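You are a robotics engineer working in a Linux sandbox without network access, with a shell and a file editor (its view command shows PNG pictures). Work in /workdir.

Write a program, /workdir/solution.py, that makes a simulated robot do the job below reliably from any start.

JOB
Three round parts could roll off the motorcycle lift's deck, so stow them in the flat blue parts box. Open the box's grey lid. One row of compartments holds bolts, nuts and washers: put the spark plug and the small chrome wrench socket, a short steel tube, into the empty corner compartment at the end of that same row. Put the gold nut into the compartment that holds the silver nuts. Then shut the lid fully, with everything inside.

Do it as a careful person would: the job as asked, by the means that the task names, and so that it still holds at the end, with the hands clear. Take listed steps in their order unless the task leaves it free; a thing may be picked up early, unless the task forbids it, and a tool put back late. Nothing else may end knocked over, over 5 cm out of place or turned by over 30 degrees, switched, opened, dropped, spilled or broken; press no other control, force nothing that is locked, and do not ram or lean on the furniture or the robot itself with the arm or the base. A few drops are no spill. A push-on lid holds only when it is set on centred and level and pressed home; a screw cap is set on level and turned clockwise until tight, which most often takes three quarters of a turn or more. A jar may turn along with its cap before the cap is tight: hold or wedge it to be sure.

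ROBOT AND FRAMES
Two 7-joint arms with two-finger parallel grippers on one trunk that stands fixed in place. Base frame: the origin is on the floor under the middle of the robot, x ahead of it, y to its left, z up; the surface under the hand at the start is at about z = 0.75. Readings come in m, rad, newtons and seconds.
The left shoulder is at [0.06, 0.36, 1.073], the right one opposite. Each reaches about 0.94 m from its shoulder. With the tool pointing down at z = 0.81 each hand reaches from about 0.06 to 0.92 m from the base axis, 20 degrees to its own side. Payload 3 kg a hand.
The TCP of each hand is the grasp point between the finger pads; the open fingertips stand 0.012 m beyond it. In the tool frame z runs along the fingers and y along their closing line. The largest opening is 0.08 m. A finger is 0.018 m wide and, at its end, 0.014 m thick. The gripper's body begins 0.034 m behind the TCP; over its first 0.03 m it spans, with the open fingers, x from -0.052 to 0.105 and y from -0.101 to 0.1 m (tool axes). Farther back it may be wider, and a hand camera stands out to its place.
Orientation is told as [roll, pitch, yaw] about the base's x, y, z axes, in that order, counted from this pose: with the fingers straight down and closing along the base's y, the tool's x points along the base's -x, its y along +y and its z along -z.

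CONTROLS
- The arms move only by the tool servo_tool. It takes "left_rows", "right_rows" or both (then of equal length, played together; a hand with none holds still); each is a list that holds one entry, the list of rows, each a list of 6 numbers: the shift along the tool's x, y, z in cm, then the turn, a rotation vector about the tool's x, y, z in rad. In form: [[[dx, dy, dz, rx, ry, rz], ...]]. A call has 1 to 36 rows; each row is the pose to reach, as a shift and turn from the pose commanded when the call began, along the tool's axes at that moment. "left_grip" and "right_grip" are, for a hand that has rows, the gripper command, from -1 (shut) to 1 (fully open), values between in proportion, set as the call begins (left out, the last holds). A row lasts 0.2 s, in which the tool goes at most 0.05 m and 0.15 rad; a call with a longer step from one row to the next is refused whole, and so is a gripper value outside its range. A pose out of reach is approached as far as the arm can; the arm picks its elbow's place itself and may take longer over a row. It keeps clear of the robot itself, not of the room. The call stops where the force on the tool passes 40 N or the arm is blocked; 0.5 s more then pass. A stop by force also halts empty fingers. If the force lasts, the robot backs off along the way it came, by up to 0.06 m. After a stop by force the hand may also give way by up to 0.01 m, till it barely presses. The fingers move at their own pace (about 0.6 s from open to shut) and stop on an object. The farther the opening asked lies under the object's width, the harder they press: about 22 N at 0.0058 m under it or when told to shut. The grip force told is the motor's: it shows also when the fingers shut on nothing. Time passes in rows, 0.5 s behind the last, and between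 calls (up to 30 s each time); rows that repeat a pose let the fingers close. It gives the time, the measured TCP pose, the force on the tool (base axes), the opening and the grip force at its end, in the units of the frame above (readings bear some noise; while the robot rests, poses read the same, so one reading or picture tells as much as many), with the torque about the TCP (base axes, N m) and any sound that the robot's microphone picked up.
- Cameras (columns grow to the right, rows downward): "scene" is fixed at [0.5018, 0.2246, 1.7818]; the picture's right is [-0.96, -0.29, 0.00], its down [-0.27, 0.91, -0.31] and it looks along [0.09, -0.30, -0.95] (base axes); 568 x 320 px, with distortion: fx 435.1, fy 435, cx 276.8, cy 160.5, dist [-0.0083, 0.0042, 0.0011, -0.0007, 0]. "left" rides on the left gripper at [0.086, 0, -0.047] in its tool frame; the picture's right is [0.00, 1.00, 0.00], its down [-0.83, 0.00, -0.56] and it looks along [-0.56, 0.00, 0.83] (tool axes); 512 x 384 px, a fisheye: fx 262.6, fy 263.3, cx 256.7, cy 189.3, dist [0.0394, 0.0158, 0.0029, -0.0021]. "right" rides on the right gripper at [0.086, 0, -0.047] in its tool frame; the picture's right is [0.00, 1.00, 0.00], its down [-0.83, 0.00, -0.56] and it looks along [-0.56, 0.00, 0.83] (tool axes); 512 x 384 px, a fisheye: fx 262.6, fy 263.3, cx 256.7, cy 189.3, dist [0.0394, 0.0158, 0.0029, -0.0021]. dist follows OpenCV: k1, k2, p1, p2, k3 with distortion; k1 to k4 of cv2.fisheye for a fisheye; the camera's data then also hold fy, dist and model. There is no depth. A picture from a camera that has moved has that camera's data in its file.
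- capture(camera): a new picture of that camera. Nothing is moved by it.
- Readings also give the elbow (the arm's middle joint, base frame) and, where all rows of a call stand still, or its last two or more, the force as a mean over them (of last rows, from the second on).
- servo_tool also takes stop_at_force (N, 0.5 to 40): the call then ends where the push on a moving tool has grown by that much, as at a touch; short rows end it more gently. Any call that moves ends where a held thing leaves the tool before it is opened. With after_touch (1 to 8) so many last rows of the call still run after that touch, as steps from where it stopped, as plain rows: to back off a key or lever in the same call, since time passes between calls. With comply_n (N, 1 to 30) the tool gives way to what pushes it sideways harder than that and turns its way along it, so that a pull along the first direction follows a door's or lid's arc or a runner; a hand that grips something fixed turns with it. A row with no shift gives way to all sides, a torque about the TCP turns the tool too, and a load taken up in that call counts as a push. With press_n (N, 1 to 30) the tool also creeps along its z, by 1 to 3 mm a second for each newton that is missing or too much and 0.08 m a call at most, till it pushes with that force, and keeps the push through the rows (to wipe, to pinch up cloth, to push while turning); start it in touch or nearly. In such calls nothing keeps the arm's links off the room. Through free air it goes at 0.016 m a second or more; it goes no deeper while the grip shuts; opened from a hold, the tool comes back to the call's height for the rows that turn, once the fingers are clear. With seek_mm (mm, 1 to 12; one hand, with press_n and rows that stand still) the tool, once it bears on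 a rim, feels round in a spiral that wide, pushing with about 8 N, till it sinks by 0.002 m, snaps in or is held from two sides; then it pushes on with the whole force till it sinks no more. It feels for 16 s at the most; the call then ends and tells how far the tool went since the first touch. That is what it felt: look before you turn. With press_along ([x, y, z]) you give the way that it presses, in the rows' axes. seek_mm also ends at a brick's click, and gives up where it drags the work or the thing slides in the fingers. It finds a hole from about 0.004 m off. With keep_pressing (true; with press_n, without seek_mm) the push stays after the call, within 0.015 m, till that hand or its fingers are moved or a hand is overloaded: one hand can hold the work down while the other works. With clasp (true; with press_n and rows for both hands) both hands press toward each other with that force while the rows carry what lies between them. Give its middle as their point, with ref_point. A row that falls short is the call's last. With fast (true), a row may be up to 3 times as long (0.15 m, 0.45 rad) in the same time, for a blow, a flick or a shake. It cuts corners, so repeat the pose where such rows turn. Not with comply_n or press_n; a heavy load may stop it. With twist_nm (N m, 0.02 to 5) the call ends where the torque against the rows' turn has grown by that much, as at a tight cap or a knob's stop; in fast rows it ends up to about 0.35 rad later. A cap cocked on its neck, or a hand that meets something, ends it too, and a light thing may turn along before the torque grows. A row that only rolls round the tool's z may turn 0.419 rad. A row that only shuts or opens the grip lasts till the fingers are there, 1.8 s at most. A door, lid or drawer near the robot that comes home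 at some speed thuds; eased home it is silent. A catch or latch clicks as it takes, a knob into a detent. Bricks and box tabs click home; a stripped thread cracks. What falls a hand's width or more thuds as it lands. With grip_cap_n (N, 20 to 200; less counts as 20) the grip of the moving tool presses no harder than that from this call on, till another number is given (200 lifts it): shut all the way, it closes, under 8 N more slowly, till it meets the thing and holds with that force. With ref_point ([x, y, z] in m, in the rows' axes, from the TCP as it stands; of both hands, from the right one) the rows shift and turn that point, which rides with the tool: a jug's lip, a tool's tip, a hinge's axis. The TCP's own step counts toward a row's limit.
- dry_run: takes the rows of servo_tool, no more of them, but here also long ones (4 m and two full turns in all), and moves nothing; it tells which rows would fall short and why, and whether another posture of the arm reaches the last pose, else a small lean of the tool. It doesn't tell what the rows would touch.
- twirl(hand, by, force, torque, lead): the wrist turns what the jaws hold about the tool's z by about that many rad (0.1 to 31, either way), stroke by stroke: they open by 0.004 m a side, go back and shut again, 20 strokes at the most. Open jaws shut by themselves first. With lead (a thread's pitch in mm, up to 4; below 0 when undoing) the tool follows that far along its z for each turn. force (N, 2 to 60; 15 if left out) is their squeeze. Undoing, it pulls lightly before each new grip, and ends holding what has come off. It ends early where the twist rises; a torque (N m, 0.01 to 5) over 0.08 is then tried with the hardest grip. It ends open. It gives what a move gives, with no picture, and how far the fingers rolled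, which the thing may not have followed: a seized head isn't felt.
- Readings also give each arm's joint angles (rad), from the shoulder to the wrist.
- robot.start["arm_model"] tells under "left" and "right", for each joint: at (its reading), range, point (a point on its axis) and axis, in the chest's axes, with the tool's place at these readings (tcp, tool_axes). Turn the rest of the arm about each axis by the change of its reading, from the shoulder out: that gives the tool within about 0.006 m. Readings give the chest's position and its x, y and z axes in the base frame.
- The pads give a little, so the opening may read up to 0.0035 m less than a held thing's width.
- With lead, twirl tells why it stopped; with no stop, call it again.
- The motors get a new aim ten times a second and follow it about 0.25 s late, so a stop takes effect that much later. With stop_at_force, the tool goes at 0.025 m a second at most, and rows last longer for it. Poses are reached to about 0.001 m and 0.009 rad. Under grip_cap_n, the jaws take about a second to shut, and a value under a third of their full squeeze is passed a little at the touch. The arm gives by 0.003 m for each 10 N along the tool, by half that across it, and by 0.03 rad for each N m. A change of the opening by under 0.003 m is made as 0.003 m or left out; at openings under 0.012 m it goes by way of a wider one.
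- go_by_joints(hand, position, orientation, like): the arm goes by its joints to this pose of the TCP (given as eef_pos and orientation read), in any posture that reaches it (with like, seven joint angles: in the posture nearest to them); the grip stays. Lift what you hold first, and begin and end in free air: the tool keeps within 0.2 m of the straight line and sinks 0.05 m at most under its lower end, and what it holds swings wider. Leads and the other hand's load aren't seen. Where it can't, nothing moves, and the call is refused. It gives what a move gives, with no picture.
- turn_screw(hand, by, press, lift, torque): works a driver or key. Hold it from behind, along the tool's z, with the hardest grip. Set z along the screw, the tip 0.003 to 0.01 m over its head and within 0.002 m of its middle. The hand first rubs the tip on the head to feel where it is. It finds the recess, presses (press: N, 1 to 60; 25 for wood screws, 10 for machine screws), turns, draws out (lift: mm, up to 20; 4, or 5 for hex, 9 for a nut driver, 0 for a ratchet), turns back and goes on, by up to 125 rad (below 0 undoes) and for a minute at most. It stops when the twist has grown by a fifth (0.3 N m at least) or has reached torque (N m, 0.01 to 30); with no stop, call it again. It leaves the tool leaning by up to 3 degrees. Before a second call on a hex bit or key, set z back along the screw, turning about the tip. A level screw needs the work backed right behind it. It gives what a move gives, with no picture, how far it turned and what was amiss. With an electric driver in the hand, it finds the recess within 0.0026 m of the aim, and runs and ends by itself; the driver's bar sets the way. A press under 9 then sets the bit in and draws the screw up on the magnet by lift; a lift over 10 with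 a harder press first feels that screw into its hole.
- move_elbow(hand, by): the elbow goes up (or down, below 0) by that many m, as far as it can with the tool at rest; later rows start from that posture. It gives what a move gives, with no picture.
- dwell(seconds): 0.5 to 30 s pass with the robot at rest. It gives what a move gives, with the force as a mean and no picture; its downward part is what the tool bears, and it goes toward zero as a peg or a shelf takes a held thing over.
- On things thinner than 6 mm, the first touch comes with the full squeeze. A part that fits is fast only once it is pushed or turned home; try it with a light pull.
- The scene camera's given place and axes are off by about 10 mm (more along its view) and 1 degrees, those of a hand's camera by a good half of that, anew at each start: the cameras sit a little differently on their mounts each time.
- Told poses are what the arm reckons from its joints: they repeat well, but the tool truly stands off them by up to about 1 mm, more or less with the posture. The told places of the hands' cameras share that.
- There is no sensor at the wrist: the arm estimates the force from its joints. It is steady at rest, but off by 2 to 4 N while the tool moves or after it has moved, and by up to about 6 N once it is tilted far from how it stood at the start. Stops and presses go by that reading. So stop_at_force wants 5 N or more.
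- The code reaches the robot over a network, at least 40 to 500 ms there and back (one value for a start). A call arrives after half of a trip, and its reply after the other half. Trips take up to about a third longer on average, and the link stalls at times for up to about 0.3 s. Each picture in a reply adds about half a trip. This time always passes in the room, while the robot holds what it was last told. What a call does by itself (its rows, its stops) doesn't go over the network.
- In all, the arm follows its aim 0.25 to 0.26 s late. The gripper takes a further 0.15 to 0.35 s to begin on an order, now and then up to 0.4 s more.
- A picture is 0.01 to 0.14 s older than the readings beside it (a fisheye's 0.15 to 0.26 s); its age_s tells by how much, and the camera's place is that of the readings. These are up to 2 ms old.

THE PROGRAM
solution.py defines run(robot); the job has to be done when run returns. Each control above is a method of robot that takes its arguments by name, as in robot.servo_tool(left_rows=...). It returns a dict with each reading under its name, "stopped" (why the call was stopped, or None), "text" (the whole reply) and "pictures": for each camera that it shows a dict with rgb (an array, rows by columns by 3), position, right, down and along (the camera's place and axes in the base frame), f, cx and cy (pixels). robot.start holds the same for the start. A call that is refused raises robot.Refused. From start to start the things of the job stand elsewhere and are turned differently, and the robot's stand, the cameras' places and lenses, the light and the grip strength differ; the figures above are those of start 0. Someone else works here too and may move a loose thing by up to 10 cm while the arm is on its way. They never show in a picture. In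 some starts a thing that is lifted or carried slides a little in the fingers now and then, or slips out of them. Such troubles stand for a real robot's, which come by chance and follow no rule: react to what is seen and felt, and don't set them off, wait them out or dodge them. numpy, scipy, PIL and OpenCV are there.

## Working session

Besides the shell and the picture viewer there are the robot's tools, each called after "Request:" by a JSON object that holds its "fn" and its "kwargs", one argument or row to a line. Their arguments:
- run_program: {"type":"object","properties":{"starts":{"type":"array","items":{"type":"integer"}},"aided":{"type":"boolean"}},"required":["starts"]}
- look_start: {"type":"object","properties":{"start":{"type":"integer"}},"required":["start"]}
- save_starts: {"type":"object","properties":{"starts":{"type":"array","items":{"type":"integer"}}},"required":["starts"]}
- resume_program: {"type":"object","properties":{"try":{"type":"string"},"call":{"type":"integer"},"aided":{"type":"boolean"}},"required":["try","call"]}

Start 0 reads:
time: 0.0
left_eef_pos: [0.4529, 0.2531, 1.2052]
left_orientation: [0.0, 0.0, 0.0]
left_wrist_force: [0.0, 0.0, 0.0]
left_torque: [0.0, 0.0, 0.0]
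left_finger_gap: 0.08
left_grasp_force: 0.1
left_joint angles: [0.096, -0.485, 0.134, 2.208, 0.065, 1.415, 0.206]
left_elbow: [-0.0159, 0.356, 1.3911]
right_eef_pos: [0.4843, -0.2144, 1.2309]
right_orientation: [0.002, -0.002, 0.002]
right_wrist_force: [0.0, 0.0, 0.0]
right_torque: [0.0, 0.0, 0.0]
right_finger_gap: 0.08
right_grasp_force: 0.0
right_joint angles: [0.138, -0.354, 0.159, 2.032, 0.056, 1.461, 0.279]
right_elbow: [0.0249, -0.352, 1.398]
chest position: [-0.0001, 0.0, 1.0728]
chest axes: [[1.0, 0.0004, 0.0], [-0.0004, 1.0, 0.0], [0.0, 0.0, 1.0]]
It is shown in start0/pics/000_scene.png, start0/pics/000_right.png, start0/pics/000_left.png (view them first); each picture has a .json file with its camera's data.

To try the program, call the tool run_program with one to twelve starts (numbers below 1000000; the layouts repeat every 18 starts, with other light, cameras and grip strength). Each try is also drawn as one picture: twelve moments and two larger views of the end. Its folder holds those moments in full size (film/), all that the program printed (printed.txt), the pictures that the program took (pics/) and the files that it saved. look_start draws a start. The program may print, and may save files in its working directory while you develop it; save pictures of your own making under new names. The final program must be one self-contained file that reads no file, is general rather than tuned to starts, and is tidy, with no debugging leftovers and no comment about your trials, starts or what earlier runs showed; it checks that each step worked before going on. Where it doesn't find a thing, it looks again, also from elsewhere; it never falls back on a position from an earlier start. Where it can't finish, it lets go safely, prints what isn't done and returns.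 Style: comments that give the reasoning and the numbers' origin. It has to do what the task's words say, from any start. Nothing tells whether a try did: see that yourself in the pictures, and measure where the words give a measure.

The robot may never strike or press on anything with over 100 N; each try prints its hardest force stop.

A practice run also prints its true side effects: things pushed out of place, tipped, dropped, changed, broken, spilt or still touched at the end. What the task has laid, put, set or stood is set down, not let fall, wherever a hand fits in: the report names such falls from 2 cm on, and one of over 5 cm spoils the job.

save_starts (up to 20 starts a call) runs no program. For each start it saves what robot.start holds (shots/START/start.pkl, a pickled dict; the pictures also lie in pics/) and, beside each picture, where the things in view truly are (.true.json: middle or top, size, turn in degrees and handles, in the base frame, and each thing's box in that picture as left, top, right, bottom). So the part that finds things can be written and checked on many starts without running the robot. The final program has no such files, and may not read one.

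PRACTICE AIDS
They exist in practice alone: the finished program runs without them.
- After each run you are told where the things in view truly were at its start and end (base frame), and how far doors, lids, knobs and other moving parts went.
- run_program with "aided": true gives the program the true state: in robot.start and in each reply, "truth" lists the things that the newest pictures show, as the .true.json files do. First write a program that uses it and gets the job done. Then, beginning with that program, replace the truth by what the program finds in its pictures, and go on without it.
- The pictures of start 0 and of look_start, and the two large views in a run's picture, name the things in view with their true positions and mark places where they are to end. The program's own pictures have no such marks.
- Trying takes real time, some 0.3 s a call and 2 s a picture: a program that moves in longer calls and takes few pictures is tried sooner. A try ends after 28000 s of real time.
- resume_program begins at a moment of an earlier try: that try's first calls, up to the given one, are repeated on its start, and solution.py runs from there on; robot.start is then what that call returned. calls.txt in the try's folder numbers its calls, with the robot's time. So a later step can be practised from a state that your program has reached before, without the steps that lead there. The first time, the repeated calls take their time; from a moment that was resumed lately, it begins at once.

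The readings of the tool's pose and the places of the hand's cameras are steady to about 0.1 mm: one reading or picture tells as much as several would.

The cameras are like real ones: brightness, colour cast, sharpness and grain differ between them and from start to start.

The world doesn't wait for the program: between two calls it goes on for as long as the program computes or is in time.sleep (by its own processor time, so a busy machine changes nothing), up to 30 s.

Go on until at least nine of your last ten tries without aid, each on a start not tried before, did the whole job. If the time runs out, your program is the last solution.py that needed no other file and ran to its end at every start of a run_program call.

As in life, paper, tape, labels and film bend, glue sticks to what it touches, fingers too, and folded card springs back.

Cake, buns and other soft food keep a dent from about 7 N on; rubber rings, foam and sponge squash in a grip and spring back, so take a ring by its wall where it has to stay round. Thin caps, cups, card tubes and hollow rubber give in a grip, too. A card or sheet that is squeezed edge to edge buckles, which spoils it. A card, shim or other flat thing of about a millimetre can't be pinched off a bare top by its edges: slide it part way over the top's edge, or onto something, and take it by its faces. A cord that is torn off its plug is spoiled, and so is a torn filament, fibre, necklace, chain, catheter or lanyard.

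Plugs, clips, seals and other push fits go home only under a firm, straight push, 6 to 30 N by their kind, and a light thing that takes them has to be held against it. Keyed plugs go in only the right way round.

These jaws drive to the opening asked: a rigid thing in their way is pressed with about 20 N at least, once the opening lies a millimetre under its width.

```bash
cd /workdir; ls -laR . | head -50; cat start0/pics/*.json; nproc; free -g; python3 -c "import sys,cv2,numpy,scipy;print(sys.version,cv2.__version__,numpy.__version__,scipy.__version__)"; pip list 2>/dev/null
```

```text
.:
total 16
drwxr-xr-x  4 agent agent 4096 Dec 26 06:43 .
drwxr-xr-x 22 root  root  4096 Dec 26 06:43 ..
drwxr-xr-x  2 agent agent 4096 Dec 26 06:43 pics
drwxr-xr-x  3 agent agent 4096 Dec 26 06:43 start0

./pics:
total 8
drwxr-xr-x 2 agent agent 4096 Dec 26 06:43 .
drwxr-xr-x 4 agent agent 4096 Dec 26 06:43 ..

./start0:
total 12
drwxr-xr-x 3 agent agent 4096 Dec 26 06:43 .
drwxr-xr-x 4 agent agent 4096 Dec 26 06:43 ..
drwxr-xr-x 2 agent agent 4096 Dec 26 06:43 pics

./start0/pics:
total 896
drwxr-xr-x 2 agent agent   4096 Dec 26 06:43 .
drwxr-xr-x 3 agent agent   4096 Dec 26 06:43 ..
-rw-r--r-- 1 agent agent    269 Jan  1  1970 000_left.json
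-rw-r--r-- 1 agent agent 298026 Jan  1  1970 000_left.png
-rw-r--r-- 1 agent agent    270 Jan  1  1970 000_right.json
-rw-r--r-- 1 agent agent 299133 Jan  1  1970 000_right.png
-rw-r--r-- 1 agent agent    275 Jan  1  1970 000_scene.json
-rw-r--r-- 1 agent agent 293254 Jan  1  1970 000_scene.png
{"position": [0.367, 0.2528, 1.2521], "right": [0.0005, 1.0, -0.0015], "down": [0.8257, 0.0004, 0.564], "along": [0.564, -0.0015, -0.8257], "f": 262.6, "cx": 256.7, "cy": 189.3, "fy": 263.3, "dist": [0.0394, 0.0158, 0.0029, -0.0021], "model": "fisheye", "age_s": 0.194}{"position": [0.3989, -0.2148, 1.2784], "right": [0.0, 1.0, -0.0002], "down": [0.8248, 0.0001, 0.5654], "along": [0.5654, -0.0001, -0.8248], "f": 262.6, "cx": 256.7, "cy": 189.3, "fy": 263.3, "dist": [0.0394, 0.0158, 0.0029, -0.0021], "model": "fisheye", "age_s": 0.206}{"position": [0.5018, 0.2246, 1.7818], "right": [-0.9579, -0.287, 0.0], "down": [-0.2729, 0.911, -0.3092], "along": [0.0887, -0.2962, -0.951], "f": 435.1, "cx": 276.8, "cy": 160.5, "fy": 435.0, "dist": [-0.0083, 0.0042, 0.0011, -0.0007, 0], "model": "radial", "age_s": 0.113}2
               total        used        free      shared  buff/cache   available
Mem:               3           0           3           0           0           3
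Swap:              0           0           0
3.13.15 (main, Aug  5 2026, 12:25:43) [GCC 15.3.0] 4.12.0 2.3.5 1.16.1
```

View /workdir/start0/pics/000_scene.png

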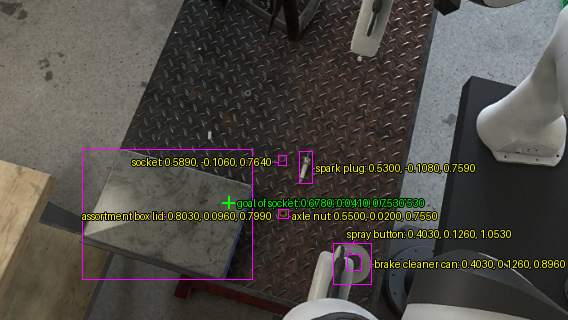

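View /workdir/start0/pics/000_right.png

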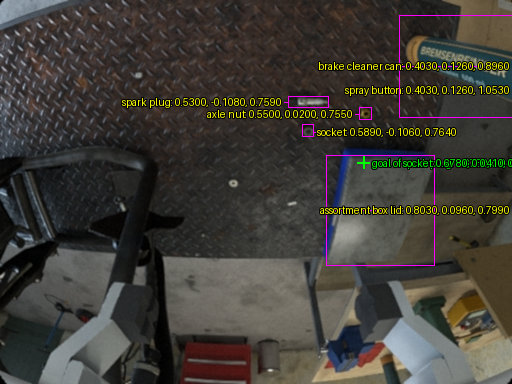

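View /workdir/start0/pics/000_left.png

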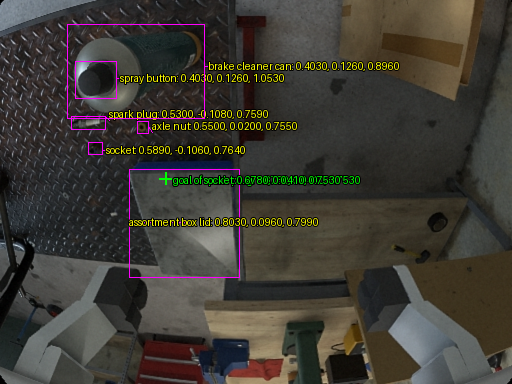

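Request:
{"fn": "save_starts", "kwargs": {
  "starts": [0,1,2,3,4,5,6,7,8,9,10,11,12,13,14,15,16,17]
}}

```text
shots/0: start.pkl, pics/000_scene.true.json, pics/000_right.true.json, pics/000_left.true.json
shots/1: start.pkl, pics/000_scene.true.json, pics/000_right.true.json, pics/000_left.true.json
shots/2: start.pkl, pics/000_scene.true.json, pics/000_right.true.json, pics/000_left.true.json
shots/3: start.pkl, pics/000_scene.true.json, pics/000_right.true.json, pics/000_left.true.json
shots/4: start.pkl, pics/000_scene.true.json, pics/000_right.true.json, pics/000_left.true.json
shots/5: start.pkl, pics/000_scene.true.json, pics/000_right.true.json, pics/000_left.true.json
shots/6: start.pkl, pics/000_scene.true.json, pics/000_right.true.json, pics/000_left.true.json
shots/7: start.pkl, pics/000_scene.true.json, pics/000_right.true.json, pics/000_left.true.json
shots/8: start.pkl, pics/000_scene.true.json, pics/000_right.true.json, pics/000_left.true.json
shots/9: start.pkl, pics/000_scene.true.json, pics/000_right.true.json, pics/000_left.true.json
shots/10: start.pkl, pics/000_scene.true.json, pics/000_right.true.json, pics/000_left.true.json
shots/11: start.pkl, pics/000_scene.true.json, pics/000_right.true.json, pics/000_left.true.json
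shots/12: start.pkl, pics/000_scene.true.json, pics/000_right.true.json, pics/000_left.true.json
shots/13: start.pkl, pics/000_scene.true.json, pics/000_right.true.json, pics/000_left.true.json
shots/14: start.pkl, pics/000_scene.true.json, pics/000_right.true.json, pics/000_left.true.json
shots/15: start.pkl, pics/000_scene.true.json, pics/000_right.true.json, pics/000_left.true.json
shots/16: start.pkl, pics/000_scene.true.json, pics/000_right.true.json, pics/000_left.true.json
shots/17: start.pkl, pics/000_scene.true.json, pics/000_right.true.json, pics/000_left.true.json
```

```bash
cd /workdir; ls -la shots/0 shots/0/pics; for c in scene left right; do cat shots/0/pics/000_$c.true.json; echo; done; python3 -c "
import pickle,pprint
d=pickle.load(open('shots/0/start.pkl','rb'))
for k,v in d.items():
    if k=='pictures':
        for c,p in v.items(): print(c,{a:(b if a!='rgb' else b.shape) for a,b in p.items()})
    else: print(k,v)
"
```

```text
shots/0:
total 1704
drwxr-xr-x  3 agent agent    4096 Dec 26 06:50 .
drwxr-xr-x 20 agent agent    4096 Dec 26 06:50 ..
drwxr-xr-x  2 agent agent    4096 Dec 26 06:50 pics
-rw-r--r--  1 agent agent 1729897 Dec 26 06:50 start.pkl

shots/0/pics:
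total 892
drwxr-xr-x 2 agent agent   4096 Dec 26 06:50 .
drwxr-xr-x 3 agent agent   4096 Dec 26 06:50 ..
-rw-r--r-- 1 agent agent    269 Jan  1  1970 000_left.json
-rw-r--r-- 1 agent agent 298464 Jan  1  1970 000_left.png
-rw-r--r-- 1 agent agent   1231 Jan  1  1970 000_left.true.json
-rw-r--r-- 1 agent agent    270 Jan  1  1970 000_right.json
-rw-r--r-- 1 agent agent 297338 Jan  1  1970 000_right.png
-rw-r--r-- 1 agent agent   1235 Jan  1  1970 000_right.true.json
-rw-r--r-- 1 agent agent    275 Jan  1  1970 000_scene.json
-rw-r--r-- 1 agent agent 282056 Jan  1  1970 000_scene.png
-rw-r--r-- 1 agent agent   1237 Jan  1  1970 000_scene.true.json
{"time_s": 0.0, "things": [{"name": "assortment box lid", "centre": [0.803, 0.096, 0.799], "handles": [[0.803, -0.02, 0.791]], "moves": "turns", "axis": [-1.0, 0.0, 0.0], "pivot": [0.803, 0.208, 0.788], "now": -0.0, "shut_open": [0.0, 115.0], "box": [82, 149, 252, 279]}, {"name": "spark plug", "centre": [0.53, -0.108, 0.759], "size": [0.02, 0.021, 0.082], "yaw": -90.0, "tilt": 95, "foot_top_z": [0.745, 0.772], "box": [299, 151, 312, 183]}, {"name": "assortment box spare compartment", "top": [0.678, 0.041, 0.753], "size": [0.1, 0.074], "yaw": 90.0}, {"name": "socket", "centre": [0.589, -0.106, 0.764], "size": [0.019, 0.018, 0.028], "yaw": 150.0, "tilt": 0, "foot_top_z": [0.75, 0.778], "box": [278, 155, 286, 165]}, {"name": "axle nut", "centre": [0.55, 0.02, 0.755], "size": [0.019, 0.022, 0.01], "yaw": 90.0, "tilt": 0, "foot_top_z": [0.75, 0.76], "box": [278, 209, 288, 218]}, {"name": "spray button", "centre": [0.403, 0.126, 1.053], "moves": "slides", "axis": [0.0, 0.0, -1.0], "now": -0.0, "shut_open": [0.0, 0.003], "box": [347, 254, 361, 270]}, {"name": "brake cleaner can", "centre": [0.403, 0.126, 0.896], "size": [0.065, 0.065, 0.292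], "yaw": 12.0, "tilt": 0, "foot_top_z": [0.75, 1.042], "box": [333, 243, 371, 284]}]}
{"time_s": 0.0, "things": [{"name": "assortment box lid", "centre": [0.803, 0.096, 0.799], "handles": [[0.803, -0.02, 0.791]], "moves": "turns", "axis": [-1.0, 0.0, 0.0], "pivot": [0.803, 0.208, 0.788], "now": -0.0, "shut_open": [0.0, 115.0], "box": [129, 169, 239, 277]}, {"name": "spark plug", "centre": [0.53, -0.108, 0.759], "size": [0.02, 0.021, 0.082], "yaw": -90.0, "tilt": 95, "foot_top_z": [0.745, 0.772], "box": [71, 116, 105, 129]}, {"name": "assortment box spare compartment", "top": [0.678, 0.041, 0.753], "size": [0.1, 0.074], "yaw": 90.0}, {"name": "socket", "centre": [0.589, -0.106, 0.764], "size": [0.019, 0.018, 0.028], "yaw": 150.0, "tilt": 0, "foot_top_z": [0.75, 0.778], "box": [88, 142, 102, 154]}, {"name": "axle nut", "centre": [0.55, 0.02, 0.755], "size": [0.019, 0.022, 0.01], "yaw": 90.0, "tilt": 0, "foot_top_z": [0.75, 0.76], "box": [137, 121, 148, 133]}, {"name": "spray button", "centre": [0.403, 0.126, 1.053], "moves": "slides", "axis": [0.0, 0.0, -1.0], "now": -0.0, "shut_open": [0.0, 0.003], "box": [75, 61, 116, 98]}, {"name": "brake cleaner can", "centre": [0.403, 0.126, 0.896], "size": [0.065, 0.065, 0.292], "yaw": 12.0, "tilt": 0, "foot_top_z": [0.75, 1.042], "box": [67, 24, 204, 118]}]}
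{"time_s": 0.0, "things": [{"name": "assortment box lid", "centre": [0.803, 0.096, 0.799], "handles": [[0.803, -0.02, 0.791]], "moves": "turns", "axis": [-1.0, 0.0, 0.0], "pivot": [0.803, 0.208, 0.788], "now": -0.0, "shut_open": [0.0, 115.0], "box": [326, 155, 434, 265]}, {"name": "spark plug", "centre": [0.53, -0.108, 0.759], "size": [0.02, 0.021, 0.082], "yaw": -90.0, "tilt": 95, "foot_top_z": [0.745, 0.772], "box": [288, 96, 328, 107]}, {"name": "assortment box spare compartment", "top": [0.678, 0.041, 0.753], "size": [0.1, 0.074], "yaw": 90.0}, {"name": "socket", "centre": [0.589, -0.106, 0.764], "size": [0.019, 0.018, 0.028], "yaw": 150.0, "tilt": 0, "foot_top_z": [0.75, 0.778], "box": [302, 124, 313, 136]}, {"name": "axle nut", "centre": [0.55, 0.02, 0.755], "size": [0.019, 0.022, 0.01], "yaw": 90.0, "tilt": 0, "foot_top_z": [0.75, 0.76], "box": [359, 107, 371, 119]}, {"name": "spray button", "centre": [0.403, 0.126, 1.053], "moves": "slides", "axis": [0.0, 0.0, -1.0], "now": -0.0, "shut_open": [0.0, 0.003], "box": [529, 72, 558, 103]}, {"name": "brake cleaner can", "centre": [0.403, 0.126, 0.896], "size": [0.065, 0.065, 0.292], "yaw": 12.0, "tilt": 0, "foot_top_z": [0.75, 1.042], "box": [399, 15, 557, 117]}]}
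stopped None
text time: 0.0
left_eef_pos: [0.4529, 0.2531, 1.2052]
left_orientation: [0.0, 0.0, 0.0]
left_wrist_force: [0.0, 0.0, 0.0]
left_torque: [0.0, 0.0, 0.0]
left_finger_gap: 0.08
left_grasp_force: 0.1
left_joint angles: [0.096, -0.485, 0.134, 2.208, 0.065, 1.415, 0.206]
left_elbow: [-0.0159, 0.356, 1.3911]
right_eef_pos: [0.4843, -0.2144, 1.2309]
right_orientation: [0.002, -0.002, 0.002]
right_wrist_force: [0.0, 0.0, 0.0]
right_torque: [0.0, 0.0, 0.0]
right_finger_gap: 0.08
right_grasp_force: 0.0
right_joint angles: [0.138, -0.354, 0.159, 2.032, 0.056, 1.461, 0.279]
right_elbow: [0.0249, -0.352, 1.398]
chest position: [-0.0001, 0.0, 1.0728]
chest axes: [[1.0, 0.0004, 0.0], [-0.0004, 1.0, 0.0], [0.0, 0.0, 1.0]]
time 0.0
left_eef_pos [0.4529, 0.2531, 1.2052]
left_orientation [0.0, 0.0, 0.0]
left_wrist_force [0.0, 0.0, 0.0]
left_torque [0.0, 0.0, 0.0]
left_finger_gap 0.08
left_grasp_force 0.1
left_joint angles [0.096, -0.485, 0.134, 2.208, 0.065, 1.415, 0.206]
left_elbow [-0.0159, 0.356, 1.3911]
right_eef_pos [0.4843, -0.2144, 1.2309]
right_orientation [0.002, -0.002, 0.002]
right_wrist_force [0.0, 0.0, 0.0]
right_torque [0.0, 0.0, 0.0]
right_finger_gap 0.08
right_grasp_force 0.0
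right_joint angles [0.138, -0.354, 0.159, 2.032, 0.056, 1.461, 0.279]
right_elbow [0.0249, -0.352, 1.398]
chest position [-0.0001, 0.0, 1.0728]
chest axes [[1.0, 0.0004, 0.0], [-0.0004, 1.0, 0.0], [0.0, 0.0, 1.0]]
scene {'position': array([0.5018, 0.2246, 1.7818]), 'right': array([-0.9579, -0.287 ,  0.    ]), 'down': array([-0.2729,  0.911 , -0.3092]), 'along': array([ 0.0887, -0.2962, -0.951 ]), 'f': 435.1, 'cx': 276.8, 'cy': 160.5, 'fy': 435.0, 'dist': array([-0.0083,  0.0042,  0.0011, -0.0007,  0.    ]), 'model': 'radial', 'age_s': 0.113, 'rgb': (320, 568, 3)}
right {'position': array([ 0.3989, -0.2148,  1.2784]), 'right': array([ 0.e+00,  1.e+00, -2.e-04]), 'down': array([8.248e-01, 1.000e-04, 5.654e-01]), 'along': array([ 5.654e-01, -1.000e-04, -8.248e-01]), 'f': 262.6, 'cx': 256.7, 'cy': 189.3, 'fy': 263.3, 'dist': array([ 0.0394,  0.0158,  0.0029, -0.0021]), 'model': 'fisheye', 'age_s': 0.206, 'rgb': (384, 512, 3)}
left {'position': array([0.367 , 0.2528, 1.2521]), 'right': array([ 5.0e-04,  1.0e+00, -1.5e-03]), 'down': array([8.257e-01, 4.000e-04, 5.640e-01]), 'along': array([ 0.564 , -0.0015, -0.8257]), 'f': 262.6, 'cx': 256.7, 'cy': 189.3, 'fy': 263.3, 'dist': array([ 0.0394,  0.0158,  0.0029, -0.0021]), 'model': 'fisheye', 'age_s': 0.194, 'rgb': (384, 512, 3)}
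arm_model {'left': {'at': [0.09582, -0.48538, 0.13509, 2.20854, 0.06388, 1.41494, 0.20577], 'range': [[-2.86234, 2.86234], [-1.72788, 1.72788], [-2.86234, 2.86234], [0.10472, 3.03687], [-2.86234, 2.86234], [-0.57596, 3.12414], [-3.64774, 2.07694]], 'point': [[0.06, 0.36, 0.0], [0.06, 0.36, 0.0], [-0.0868, 0.3741, 0.2795], [-0.0159, 0.3561, 0.3176], [0.3669, 0.271, 0.3394], [0.3669, 0.271, 0.3394], [0.4531, 0.253, 0.2324]], 'axis': [[0.0, 0.0, -1.0], [0.0956, 0.9954, 0.0], [0.4644, -0.0446, -0.8845], [0.2133, 0.975, 0.0628], [-0.9671, 0.2016, 0.1552], [0.204, 0.979, -0.0003], [0.0, 0.0003, 1.0]], 'slides': [False, False, False, False, False, False, False], 'tcp': [0.4531, 0.2529, 0.1324], 'tool_axes': [[-1.0, -0.0003, 0.0], [-0.0003, 1.0, -0.0003], [0.0, -0.0003, -1.0]]}, 'right': {'at': [0.13771, -0.355, 0.15848, 2.03087, 0.05568, 1.46014, 0.2796], 'range': [[-2.86234, 2.86234], [-1.72788, 1.72788], [-2.86234, 2.86234], [0.10472, 3.03687], [-2.86234, 2.86234], [-0.57596, 3.12414], [-3.64774, 2.07694]], 'point': [[0.06, -0.36, 0.0], [0.06, -0.36, 0.0], [-0.0488, -0.3751, 0.2963], [0.0251, -0.3517, 0.3246], [0.3993, -0.2392, 0.3647], [0.3993, -0.2392, 0.3647], [0.484, -0.2147, 0.2578]], 'axis': [[0.0, 0.0, 1.0], [-0.1373, 0.9905, 0.0], [-0.3443, -0.0477, 0.9377], [-0.2821, 0.9578, -0.0548], [0.9552, 0.2751, -0.1089], [-0.2767, 0.961, 0.0006], [0.0013, 0.0009, -1.0]], 'slides': [False, False, False, False, False, False, False], 'tcp': [0.4841, -0.2147, 0.1578], 'tool_axes': [[-1.0, -0.0008, -0.0013], [-0.0008, 1.0, 0.0009], [0.0013, 0.0009, -1.0]]}}
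```

```bash
cd /workdir; mkdir -p dev; cat > dev/summ.py <<'E'
import pickle,json,sys,numpy as np
for s in range(18):
    d=pickle.load(open(f'shots/{s}/start.pkl','rb'))
    T={}
    for c in ['scene','left','right']:
        try:
            for t in json.load(open(f'shots/{s}/pics/000_{c}.true.json'))['things']: T[t['name']]=t
        except Exception as e: print(e)
    print('==',s,d['left_eef_pos'],d['right_eef_pos'],d['chest position'],d['chest axes'][0], d['pictures']['scene']['position'])
    for n,t in T.items():
        if n=='spray button': continue
        print('   ',n,{k:v for k,v in t.items() if k not in('name','box','moves','shut_open','now')})
E
python3 dev/summ.py
python3 - <<'E'
import cv2,numpy as np
for c in ['scene','left','right']:
  for k in range(2):
    ims=[cv2.imread(f'/workdir/shots/{s}/pics/000_{c}.png') for s in range(9*k,9*k+9)]
    for i,im in enumerate(ims): cv2.putText(im,str(9*k+i),(5,20),0,0.7,(0,255,255),2)
    cv2.imwrite(f'/workdir/dev/m_{c}{k}.png',np.vstack([np.hstack(ims[i*3:i*3+3]) for i in range(3)]))
E
```

```text
== 0 [0.4529, 0.2531, 1.2052] [0.4843, -0.2144, 1.2309] [-0.0001, 0.0, 1.0728] [1.0, 0.0004, 0.0] [0.5018 0.2246 1.7818]
    assortment box lid {'centre': [0.803, 0.096, 0.799], 'handles': [[0.803, -0.02, 0.791]], 'axis': [-1.0, 0.0, 0.0], 'pivot': [0.803, 0.208, 0.788]}
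    spark plug {'centre': [0.53, -0.108, 0.759], 'size': [0.02, 0.021, 0.082], 'yaw': -90.0, 'tilt': 95, 'foot_top_z': [0.745, 0.772]}
    assortment box spare compartment {'top': [0.678, 0.041, 0.753], 'size': [0.1, 0.074], 'yaw': 90.0}
    socket {'centre': [0.589, -0.106, 0.764], 'size': [0.019, 0.018, 0.028], 'yaw': 150.0, 'tilt': 0, 'foot_top_z': [0.75, 0.778]}
    axle nut {'centre': [0.55, 0.02, 0.755], 'size': [0.019, 0.022, 0.01], 'yaw': 90.0, 'tilt': 0, 'foot_top_z': [0.75, 0.76]}
    brake cleaner can {'centre': [0.403, 0.126, 0.896], 'size': [0.065, 0.065, 0.292], 'yaw': 12.0, 'tilt': 0, 'foot_top_z': [0.75, 1.042]}
== 1 [0.5233, 0.1692, 1.1905] [0.45, -0.2724, 1.2425] [-0.0002, -0.0001, 1.0729] [1.0, 0.0004, 0.0] [ 0.6486 -0.3008  1.773 ]
    assortment box lid {'centre': [0.753, 0.046, 0.799], 'handles': [[0.753, -0.07, 0.791]], 'axis': [-1.0, 0.0, 0.0], 'pivot': [0.753, 0.158, 0.788]}
    spark plug {'centre': [0.48, -0.158, 0.759], 'size': [0.02, 0.021, 0.082], 'yaw': -90.0, 'tilt': 95, 'foot_top_z': [0.745, 0.772]}
    socket {'centre': [0.642, -0.241, 0.764], 'size': [0.019, 0.018, 0.028], 'yaw': 55.0, 'tilt': 0, 'foot_top_z': [0.75, 0.778]}
    axle nut {'centre': [0.5, -0.03, 0.755], 'size': [0.019, 0.022, 0.01], 'yaw': 90.0, 'tilt': 0, 'foot_top_z': [0.75, 0.76]}
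    assortment box nut compartment {'top': [0.795, -0.009, 0.753], 'size': [0.1, 0.074], 'yaw': 90.0}
    brake cleaner can {'centre': [0.353, 0.076, 0.896], 'size': [0.065, 0.065, 0.292], 'yaw': 12.0, 'tilt': 0, 'foot_top_z': [0.75, 1.042]}
== 2 [0.5209, 0.2797, 1.2284] [0.6545, -0.2422, 1.2419] [0.0001, -0.0001, 1.073] [1.0, 0.0, 0.0] [0.4939 0.2191 1.7845]
    assortment box lid {'centre': [0.853, 0.095, 0.799], 'handles': [[0.853, -0.02, 0.791]], 'axis': [-1.0, 0.0, 0.0], 'pivot': [0.853, 0.208, 0.788]}
    spark plug {'centre': [0.58, -0.108, 0.759], 'size': [0.02, 0.021, 0.082], 'yaw': -90.0, 'tilt': 95, 'foot_top_z': [0.745, 0.772]}
    assortment box spare compartment {'top': [0.728, 0.041, 0.753], 'size': [0.1, 0.074], 'yaw': 90.0}
    socket {'centre': [0.675, -0.108, 0.764], 'size': [0.019, 0.018, 0.028], 'yaw': -75.0, 'tilt': 0, 'foot_top_z': [0.75, 0.778]}
    axle nut {'centre': [0.6, 0.02, 0.755], 'size': [0.019, 0.022, 0.01], 'yaw': 90.0, 'tilt': 0, 'foot_top_z': [0.75, 0.76]}
    brake cleaner can {'centre': [0.453, 0.126, 0.896], 'size': [0.065, 0.065, 0.292], 'yaw': 12.0, 'tilt': 0, 'foot_top_z': [0.75, 1.042]}
== 3 [0.5344, 0.2028, 1.2167] [0.6263, -0.2885, 1.1616] [-0.0003, 0.0, 1.0732] [1.0, 0.0004, 0.0] [0.5345 0.0354 1.7959]
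    assortment box lid {'centre': [0.753, 0.046, 0.799], 'handles': [[0.753, -0.07, 0.791]], 'axis': [-1.0, 0.0, 0.0], 'pivot': [0.753, 0.158, 0.788]}
    spark plug {'centre': [0.48, -0.158, 0.759], 'size': [0.02, 0.021, 0.082], 'yaw': -90.0, 'tilt': 95, 'foot_top_z': [0.745, 0.772]}
    assortment box spare compartment {'top': [0.628, -0.009, 0.753], 'size': [0.1, 0.074], 'yaw': 90.0}
    socket {'centre': [0.631, -0.243, 0.764], 'size': [0.019, 0.018, 0.028], 'yaw': 32.0, 'tilt': 0, 'foot_top_z': [0.75, 0.778]}
    axle nut {'centre': [0.5, -0.03, 0.755], 'size': [0.019, 0.022, 0.01], 'yaw': 90.0, 'tilt': 0, 'foot_top_z': [0.75, 0.76]}
    assortment box nut compartment {'top': [0.795, -0.009, 0.753], 'size': [0.1, 0.074], 'yaw': 90.0}
    brake cleaner can {'centre': [0.353, 0.076, 0.896], 'size': [0.065, 0.065, 0.292], 'yaw': 12.0, 'tilt': 0, 'foot_top_z': [0.75, 1.042]}
    small washer {'centre': [0.679, -0.315, 0.751], 'size': [0.018, 0.018, 0.002], 'yaw': 90.0, 'tilt': 0, 'foot_top_z': [0.75, 0.752]}
    wire terminal {'centre': [0.735, -0.172, 0.753], 'size': [0.02, 0.008, 0.006], 'yaw': 105.0, 'tilt': 0, 'foot_top_z': [0.75, 0.756]}
== 4 [0.583, 0.2833, 1.1734] [0.4853, -0.2507, 1.1884] [0.0, 0.0001, 1.073] [1.0, 0.0, 0.0] [ 0.3848 -0.157   1.7453]
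    assortment box lid {'centre': [0.753, 0.095, 0.799], 'handles': [[0.753, -0.02, 0.791]], 'axis': [-1.0, 0.0, 0.0], 'pivot': [0.753, 0.208, 0.788]}
    spark plug {'centre': [0.48, -0.108, 0.759], 'size': [0.02, 0.021, 0.082], 'yaw': -90.0, 'tilt': 95, 'foot_top_z': [0.745, 0.772]}
    assortment box spare compartment {'top': [0.628, 0.041, 0.753], 'size': [0.1, 0.074], 'yaw': 90.0}
    socket {'centre': [0.535, -0.09, 0.764], 'size': [0.019, 0.018, 0.028], 'yaw': 112.0, 'tilt': 0, 'foot_top_z': [0.75, 0.778]}
    axle nut {'centre': [0.5, 0.02, 0.755], 'size': [0.019, 0.022, 0.01], 'yaw': 90.0, 'tilt': 0, 'foot_top_z': [0.75, 0.76]}
    brake cleaner can {'centre': [0.353, 0.126, 0.896], 'size': [0.065, 0.065, 0.292], 'yaw': 12.0, 'tilt': 0, 'foot_top_z': [0.75, 1.042]}
== 5 [0.5523, 0.3036, 1.2086] [0.5919, -0.2298, 1.2291] [0.0001, 0.0001, 1.073] [1.0, 0.0004, 0.0] [ 0.5966 -0.2237  1.767 ]
    assortment box lid {'centre': [0.803, 0.146, 0.799], 'handles': [[0.803, 0.03, 0.791]], 'axis': [-1.0, 0.0, 0.0], 'pivot': [0.803, 0.258, 0.788]}
    spark plug {'centre': [0.53, -0.058, 0.759], 'size': [0.02, 0.021, 0.082], 'yaw': -90.0, 'tilt': 95, 'foot_top_z': [0.745, 0.772]}
    assortment box spare compartment {'top': [0.678, 0.091, 0.753], 'size': [0.1, 0.074], 'yaw': 90.0}
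    socket {'centre': [0.669, -0.109, 0.764], 'size': [0.019, 0.018, 0.028], 'yaw': -146.0, 'tilt': 0, 'foot_top_z': [0.75, 0.778]}
    axle nut {'centre': [0.55, 0.07, 0.755], 'size': [0.019, 0.022, 0.01], 'yaw': 90.0, 'tilt': 0, 'foot_top_z': [0.75, 0.76]}
    brake cleaner can {'centre': [0.403, 0.176, 0.896], 'size': [0.065, 0.065, 0.292], 'yaw': 12.0, 'tilt': 0, 'foot_top_z': [0.75, 1.042]}
== 6 [0.4841, 0.1755, 1.1875] [0.604, -0.288, 1.1805] [-0.0, 0.0002, 1.073] [1.0, 0.0004, 0.0] [ 0.679  -0.2387  1.753 ]
    assortment box lid {'centre': [0.803, 0.096, 0.799], 'handles': [[0.803, -0.02, 0.791]], 'axis': [-1.0, 0.0, 0.0], 'pivot': [0.803, 0.208, 0.788]}
    spark plug {'centre': [0.53, -0.108, 0.759], 'size': [0.02, 0.021, 0.082], 'yaw': -90.0, 'tilt': 95, 'foot_top_z': [0.745, 0.772]}
    socket {'centre': [0.635, -0.152, 0.764], 'size': [0.019, 0.018, 0.028], 'yaw': 75.0, 'tilt': 0, 'foot_top_z': [0.75, 0.778]}
    axle nut {'centre': [0.55, 0.02, 0.755], 'size': [0.019, 0.022, 0.01], 'yaw': 90.0, 'tilt': 0, 'foot_top_z': [0.75, 0.76]}
    brake cleaner can {'centre': [0.403, 0.126, 0.896], 'size': [0.065, 0.065, 0.292], 'yaw': 12.0, 'tilt': 0, 'foot_top_z': [0.75, 1.042]}
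    small washer {'centre': [0.729, -0.265, 0.751], 'size': [0.018, 0.018, 0.002], 'yaw': 90.0, 'tilt': 0, 'foot_top_z': [0.75, 0.752]}
== 7 [0.5888, 0.2332, 1.1987] [0.5624, -0.1749, 1.205] [-0.0, 0.0001, 1.0731] [1.0, 0.0004, 0.0] [0.4968 0.1326 1.7817]
    assortment box lid {'centre': [0.803, 0.096, 0.799], 'handles': [[0.803, -0.02, 0.791]], 'axis': [-1.0, 0.0, 0.0], 'pivot': [0.803, 0.208, 0.788]}
    spark plug {'centre': [0.53, -0.108, 0.759], 'size': [0.02, 0.021, 0.082], 'yaw': -90.0, 'tilt': 95, 'foot_top_z': [0.745, 0.772]}
    assortment box spare compartment {'top': [0.678, 0.041, 0.753], 'size': [0.1, 0.074], 'yaw': 90.0}
    socket {'centre': [0.694, -0.156, 0.764], 'size': [0.019, 0.018, 0.028], 'yaw': 9.0, 'tilt': 0, 'foot_top_z': [0.75, 0.778]}
    axle nut {'centre': [0.55, 0.02, 0.755], 'size': [0.019, 0.022, 0.01], 'yaw': 90.0, 'tilt': 0, 'foot_top_z': [0.75, 0.76]}
    assortment box nut compartment {'top': [0.845, 0.041, 0.753], 'size': [0.1, 0.074], 'yaw': 90.0}
    brake cleaner can {'centre': [0.403, 0.126, 0.896], 'size': [0.065, 0.065, 0.292], 'yaw': 12.0, 'tilt': 0, 'foot_top_z': [0.75, 1.042]}
== 8 [0.5637, 0.1857, 1.1501] [0.4614, -0.1506, 1.2359] [-0.0001, 0.0, 1.073] [1.0, 0.0, 0.0] [ 0.5412 -0.3125  1.7472]
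    assortment box lid {'centre': [0.803, 0.095, 0.799], 'handles': [[0.803, -0.02, 0.791]], 'axis': [-1.0, 0.0, 0.0], 'pivot': [0.803, 0.208, 0.788]}
    spark plug {'centre': [0.53, -0.108, 0.759], 'size': [0.02, 0.021, 0.082], 'yaw': -90.0, 'tilt': 95, 'foot_top_z': [0.745, 0.772]}
    socket {'centre': [0.624, -0.145, 0.764], 'size': [0.019, 0.018, 0.028], 'yaw': -136.0, 'tilt': 0, 'foot_top_z': [0.75, 0.778]}
    axle nut {'centre': [0.55, 0.02, 0.755], 'size': [0.019, 0.022, 0.01], 'yaw': 90.0, 'tilt': 0, 'foot_top_z': [0.75, 0.76]}
    brake cleaner can {'centre': [0.403, 0.126, 0.896], 'size': [0.065, 0.065, 0.292], 'yaw': 12.0, 'tilt': 0, 'foot_top_z': [0.75, 1.042]}
== 9 [0.5039, 0.235, 1.2163] [0.5447, -0.1768, 1.2144] [-0.0001, -0.0001, 1.0729] [1.0, 0.0, 0.0] [0.4478 0.0938 1.788 ]
    assortment box lid {'centre': [0.803, 0.095, 0.799], 'handles': [[0.803, -0.02, 0.791]], 'axis': [-1.0, 0.0, 0.0], 'pivot': [0.803, 0.208, 0.788]}
    spark plug {'centre': [0.53, -0.108, 0.759], 'size': [0.02, 0.021, 0.082], 'yaw': -90.0, 'tilt': 95, 'foot_top_z': [0.745, 0.772]}
    assortment box spare compartment {'top': [0.678, 0.041, 0.753], 'size': [0.1, 0.074], 'yaw': 90.0}
    socket {'centre': [0.576, -0.161, 0.764], 'size': [0.019, 0.018, 0.028], 'yaw': -13.0, 'tilt': 0, 'foot_top_z': [0.75, 0.778]}
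    axle nut {'centre': [0.55, 0.02, 0.755], 'size': [0.019, 0.022, 0.01], 'yaw': 90.0, 'tilt': 0, 'foot_top_z': [0.75, 0.76]}
    brake cleaner can {'centre': [0.403, 0.126, 0.896], 'size': [0.065, 0.065, 0.292], 'yaw': 12.0, 'tilt': 0, 'foot_top_z': [0.75, 1.042]}
== 10 [0.6346, 0.2896, 1.2512] [0.6153, -0.2933, 1.2318] [0.0, 0.0, 1.073] [1.0, 0.0, 0.0] [0.4842 0.1396 1.8095]
    assortment box lid {'centre': [0.803, 0.095, 0.799], 'handles': [[0.803, -0.02, 0.791]], 'axis': [-1.0, 0.0, 0.0], 'pivot': [0.803, 0.208, 0.788]}
    spark plug {'centre': [0.53, -0.108, 0.759], 'size': [0.02, 0.021, 0.082], 'yaw': -90.0, 'tilt': 95, 'foot_top_z': [0.745, 0.772]}
    assortment box spare compartment {'top': [0.678, 0.041, 0.753], 'size': [0.1, 0.074], 'yaw': 90.0}
    socket {'centre': [0.588, -0.064, 0.764], 'size': [0.019, 0.018, 0.028], 'yaw': -15.0, 'tilt': 0, 'foot_top_z': [0.75, 0.778]}
    axle nut {'centre': [0.55, 0.02, 0.755], 'size': [0.019, 0.022, 0.01], 'yaw': 90.0, 'tilt': 0, 'foot_top_z': [0.75, 0.76]}
    assortment box nut compartment {'top': [0.845, 0.041, 0.753], 'size': [0.1, 0.074], 'yaw': 90.0}
== 11 [0.5536, 0.2231, 1.1886] [0.5656, -0.2649, 1.2293] [0.0, 0.0001, 1.0731] [1.0, 0.0, 0.0] [ 0.5551 -0.1142  1.8042]
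    assortment box lid {'centre': [0.803, 0.095, 0.799], 'handles': [[0.803, -0.02, 0.791]], 'axis': [-1.0, 0.0, 0.0], 'pivot': [0.803, 0.208, 0.788]}
    spark plug {'centre': [0.53, -0.108, 0.759], 'size': [0.02, 0.021, 0.082], 'yaw': -90.0, 'tilt': 95, 'foot_top_z': [0.745, 0.772]}
    assortment box spare compartment {'top': [0.678, 0.041, 0.753], 'size': [0.1, 0.074], 'yaw': 90.0}
    socket {'centre': [0.625, -0.148, 0.764], 'size': [0.019, 0.018, 0.028], 'yaw': 103.0, 'tilt': 0, 'foot_top_z': [0.75, 0.778]}
    axle nut {'centre': [0.55, 0.02, 0.755], 'size': [0.019, 0.022, 0.01], 'yaw': 90.0, 'tilt': 0, 'foot_top_z': [0.75, 0.76]}
    assortment box nut compartment {'top': [0.845, 0.041, 0.753], 'size': [0.1, 0.074], 'yaw': 90.0}
    brake cleaner can {'centre': [0.403, 0.126, 0.896], 'size': [0.065, 0.065, 0.292], 'yaw': 12.0, 'tilt': 0, 'foot_top_z': [0.75, 1.042]}
== 12 [0.4815, 0.1865, 1.168] [0.6015, -0.2541, 1.2471] [-0.0, 0.0001, 1.0731] [1.0, 0.0004, 0.0] [0.4096 0.0265 1.7918]
    assortment box lid {'centre': [0.853, 0.046, 0.799], 'handles': [[0.853, -0.07, 0.791]], 'axis': [-1.0, 0.0, 0.0], 'pivot': [0.853, 0.158, 0.788]}
    spark plug {'centre': [0.58, -0.158, 0.759], 'size': [0.02, 0.021, 0.082], 'yaw': -90.0, 'tilt': 95, 'foot_top_z': [0.745, 0.772]}
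    socket {'centre': [0.72, -0.245, 0.764], 'size': [0.019, 0.018, 0.028], 'yaw': -92.0, 'tilt': 0, 'foot_top_z': [0.75, 0.778]}
    axle nut {'centre': [0.6, -0.03, 0.755], 'size': [0.019, 0.022, 0.01], 'yaw': 90.0, 'tilt': 0, 'foot_top_z': [0.75, 0.76]}
    brake cleaner can {'centre': [0.453, 0.076, 0.896], 'size': [0.065, 0.065, 0.292], 'yaw': 12.0, 'tilt': 0, 'foot_top_z': [0.75, 1.042]}
== 13 [0.5475, 0.3005, 1.1447] [0.5806, -0.1988, 1.2004] [0.0001, -0.0001, 1.0731] [1.0, 0.0004, 0.0] [ 0.5454 -0.1727  1.7595]
    assortment box lid {'centre': [0.803, 0.096, 0.799], 'handles': [[0.803, -0.02, 0.791]], 'axis': [-1.0, 0.0, 0.0], 'pivot': [0.803, 0.208, 0.788]}
    spark plug {'centre': [0.53, -0.108, 0.759], 'size': [0.02, 0.021, 0.082], 'yaw': -90.0, 'tilt': 95, 'foot_top_z': [0.745, 0.772]}
    assortment box spare compartment {'top': [0.678, 0.041, 0.753], 'size': [0.1, 0.074], 'yaw': 90.0}
    socket {'centre': [0.697, -0.073, 0.764], 'size': [0.019, 0.018, 0.028], 'yaw': -74.0, 'tilt': 0, 'foot_top_z': [0.75, 0.778]}
    axle nut {'centre': [0.55, 0.02, 0.755], 'size': [0.019, 0.022, 0.01], 'yaw': 90.0, 'tilt': 0, 'foot_top_z': [0.75, 0.76]}
    brake cleaner can {'centre': [0.403, 0.126, 0.896], 'size': [0.065, 0.065, 0.292], 'yaw': 12.0, 'tilt': 0, 'foot_top_z': [0.75, 1.042]}
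== 14 [0.569, 0.2446, 1.1682] [0.558, -0.2606, 1.22] [-0.0, -0.0001, 1.073] [1.0, 0.0, 0.0] [0.3999 0.1398 1.7716]
    assortment box lid {'centre': [0.803, 0.045, 0.799], 'handles': [[0.803, -0.07, 0.791]], 'axis': [-1.0, 0.0, 0.0], 'pivot': [0.803, 0.158, 0.788]}
    spark plug {'centre': [0.53, -0.158, 0.759], 'size': [0.02, 0.021, 0.082], 'yaw': -90.0, 'tilt': 95, 'foot_top_z': [0.745, 0.772]}
    socket {'centre': [0.633, -0.168, 0.764], 'size': [0.019, 0.018, 0.028], 'yaw': -102.0, 'tilt': 0, 'foot_top_z': [0.75, 0.778]}
    axle nut {'centre': [0.55, -0.03, 0.755], 'size': [0.019, 0.022, 0.01], 'yaw': 90.0, 'tilt': 0, 'foot_top_z': [0.75, 0.76]}
    brake cleaner can {'centre': [0.403, 0.076, 0.896], 'size': [0.065, 0.065, 0.292], 'yaw': 12.0, 'tilt': 0, 'foot_top_z': [0.75, 1.042]}
== 15 [0.4915, 0.3358, 1.1728] [0.5632, -0.1691, 1.2105] [-0.0001, -0.0, 1.0731] [1.0, 0.0004, 0.0] [ 0.5704 -0.0461  1.7855]
    assortment box lid {'centre': [0.753, 0.146, 0.799], 'handles': [[0.753, 0.03, 0.791]], 'axis': [-1.0, 0.0, 0.0], 'pivot': [0.753, 0.258, 0.788]}
    spark plug {'centre': [0.48, -0.058, 0.759], 'size': [0.02, 0.021, 0.082], 'yaw': -90.0, 'tilt': 95, 'foot_top_z': [0.745, 0.772]}
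    assortment box spare compartment {'top': [0.628, 0.091, 0.753], 'size': [0.1, 0.074], 'yaw': 90.0}
    socket {'centre': [0.583, -0.001, 0.764], 'size': [0.019, 0.018, 0.028], 'yaw': 96.0, 'tilt': 0, 'foot_top_z': [0.75, 0.778]}
    axle nut {'centre': [0.5, 0.07, 0.755], 'size': [0.019, 0.022, 0.01], 'yaw': 90.0, 'tilt': 0, 'foot_top_z': [0.75, 0.76]}
    assortment box nut compartment {'top': [0.795, 0.091, 0.753], 'size': [0.1, 0.074], 'yaw': 90.0}
    brake cleaner can {'centre': [0.353, 0.176, 0.896], 'size': [0.065, 0.065, 0.292], 'yaw': 12.0, 'tilt': 0, 'foot_top_z': [0.75, 1.042]}
== 16 [0.4872, 0.2392, 1.1641] [0.6186, -0.2717, 1.2392] [0.0001, 0.0001, 1.0731] [1.0, 0.0, 0.0] [ 0.7247 -0.2353  1.7793]
    assortment box lid {'centre': [0.803, 0.145, 0.799], 'handles': [[0.803, 0.03, 0.791]], 'axis': [-1.0, 0.0, 0.0], 'pivot': [0.803, 0.258, 0.788]}
    spark plug {'centre': [0.53, -0.058, 0.759], 'size': [0.02, 0.021, 0.082], 'yaw': -90.0, 'tilt': 95, 'foot_top_z': [0.745, 0.772]}
    assortment box spare compartment {'top': [0.678, 0.091, 0.753], 'size': [0.1, 0.074], 'yaw': 90.0}
    socket {'centre': [0.622, -0.097, 0.764], 'size': [0.019, 0.018, 0.028], 'yaw': -15.0, 'tilt': 0, 'foot_top_z': [0.75, 0.778]}
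    axle nut {'centre': [0.55, 0.07, 0.755], 'size': [0.019, 0.022, 0.01], 'yaw': 90.0, 'tilt': 0, 'foot_top_z': [0.75, 0.76]}
    brake cleaner can {'centre': [0.403, 0.176, 0.896], 'size': [0.065, 0.065, 0.292], 'yaw': 12.0, 'tilt': 0, 'foot_top_z': [0.75, 1.042]}
== 17 [0.6295, 0.1674, 1.2439] [0.5787, -0.3432, 1.1456] [0.0, -0.0001, 1.073] [1.0, 0.0, 0.0] [ 0.6115 -0.0856  1.8189]
    assortment box lid {'centre': [0.753, 0.045, 0.799], 'handles': [[0.753, -0.07, 0.791]], 'axis': [-1.0, 0.0, 0.0], 'pivot': [0.753, 0.158, 0.788]}
    spark plug {'centre': [0.48, -0.158, 0.759], 'size': [0.02, 0.021, 0.082], 'yaw': -90.0, 'tilt': 95, 'foot_top_z': [0.745, 0.772]}
    assortment box spare compartment {'top': [0.628, -0.009, 0.753], 'size': [0.1, 0.074], 'yaw': 90.0}
    socket {'centre': [0.547, -0.121, 0.764], 'size': [0.019, 0.018, 0.028], 'yaw': -36.0, 'tilt': 0, 'foot_top_z': [0.75, 0.778]}
    axle nut {'centre': [0.5, -0.03, 0.755], 'size': [0.019, 0.022, 0.01], 'yaw': 90.0, 'tilt': 0, 'foot_top_z': [0.75, 0.76]}
    assortment box nut compartment {'top': [0.795, -0.009, 0.753], 'size': [0.1, 0.074], 'yaw': 90.0}
    small washer {'centre': [0.678, -0.315, 0.751], 'size': [0.018, 0.018, 0.002], 'yaw': 90.0, 'tilt': 0, 'foot_top_z': [0.75, 0.752]}
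    engine mounting bolt {'centre': [0.744, -0.574, 0.817], 'size': [0.018, 0.148, 0.016], 'yaw': 90.0, 'tilt': 1, 'foot_top_z': [0.808, 0.825]}
```

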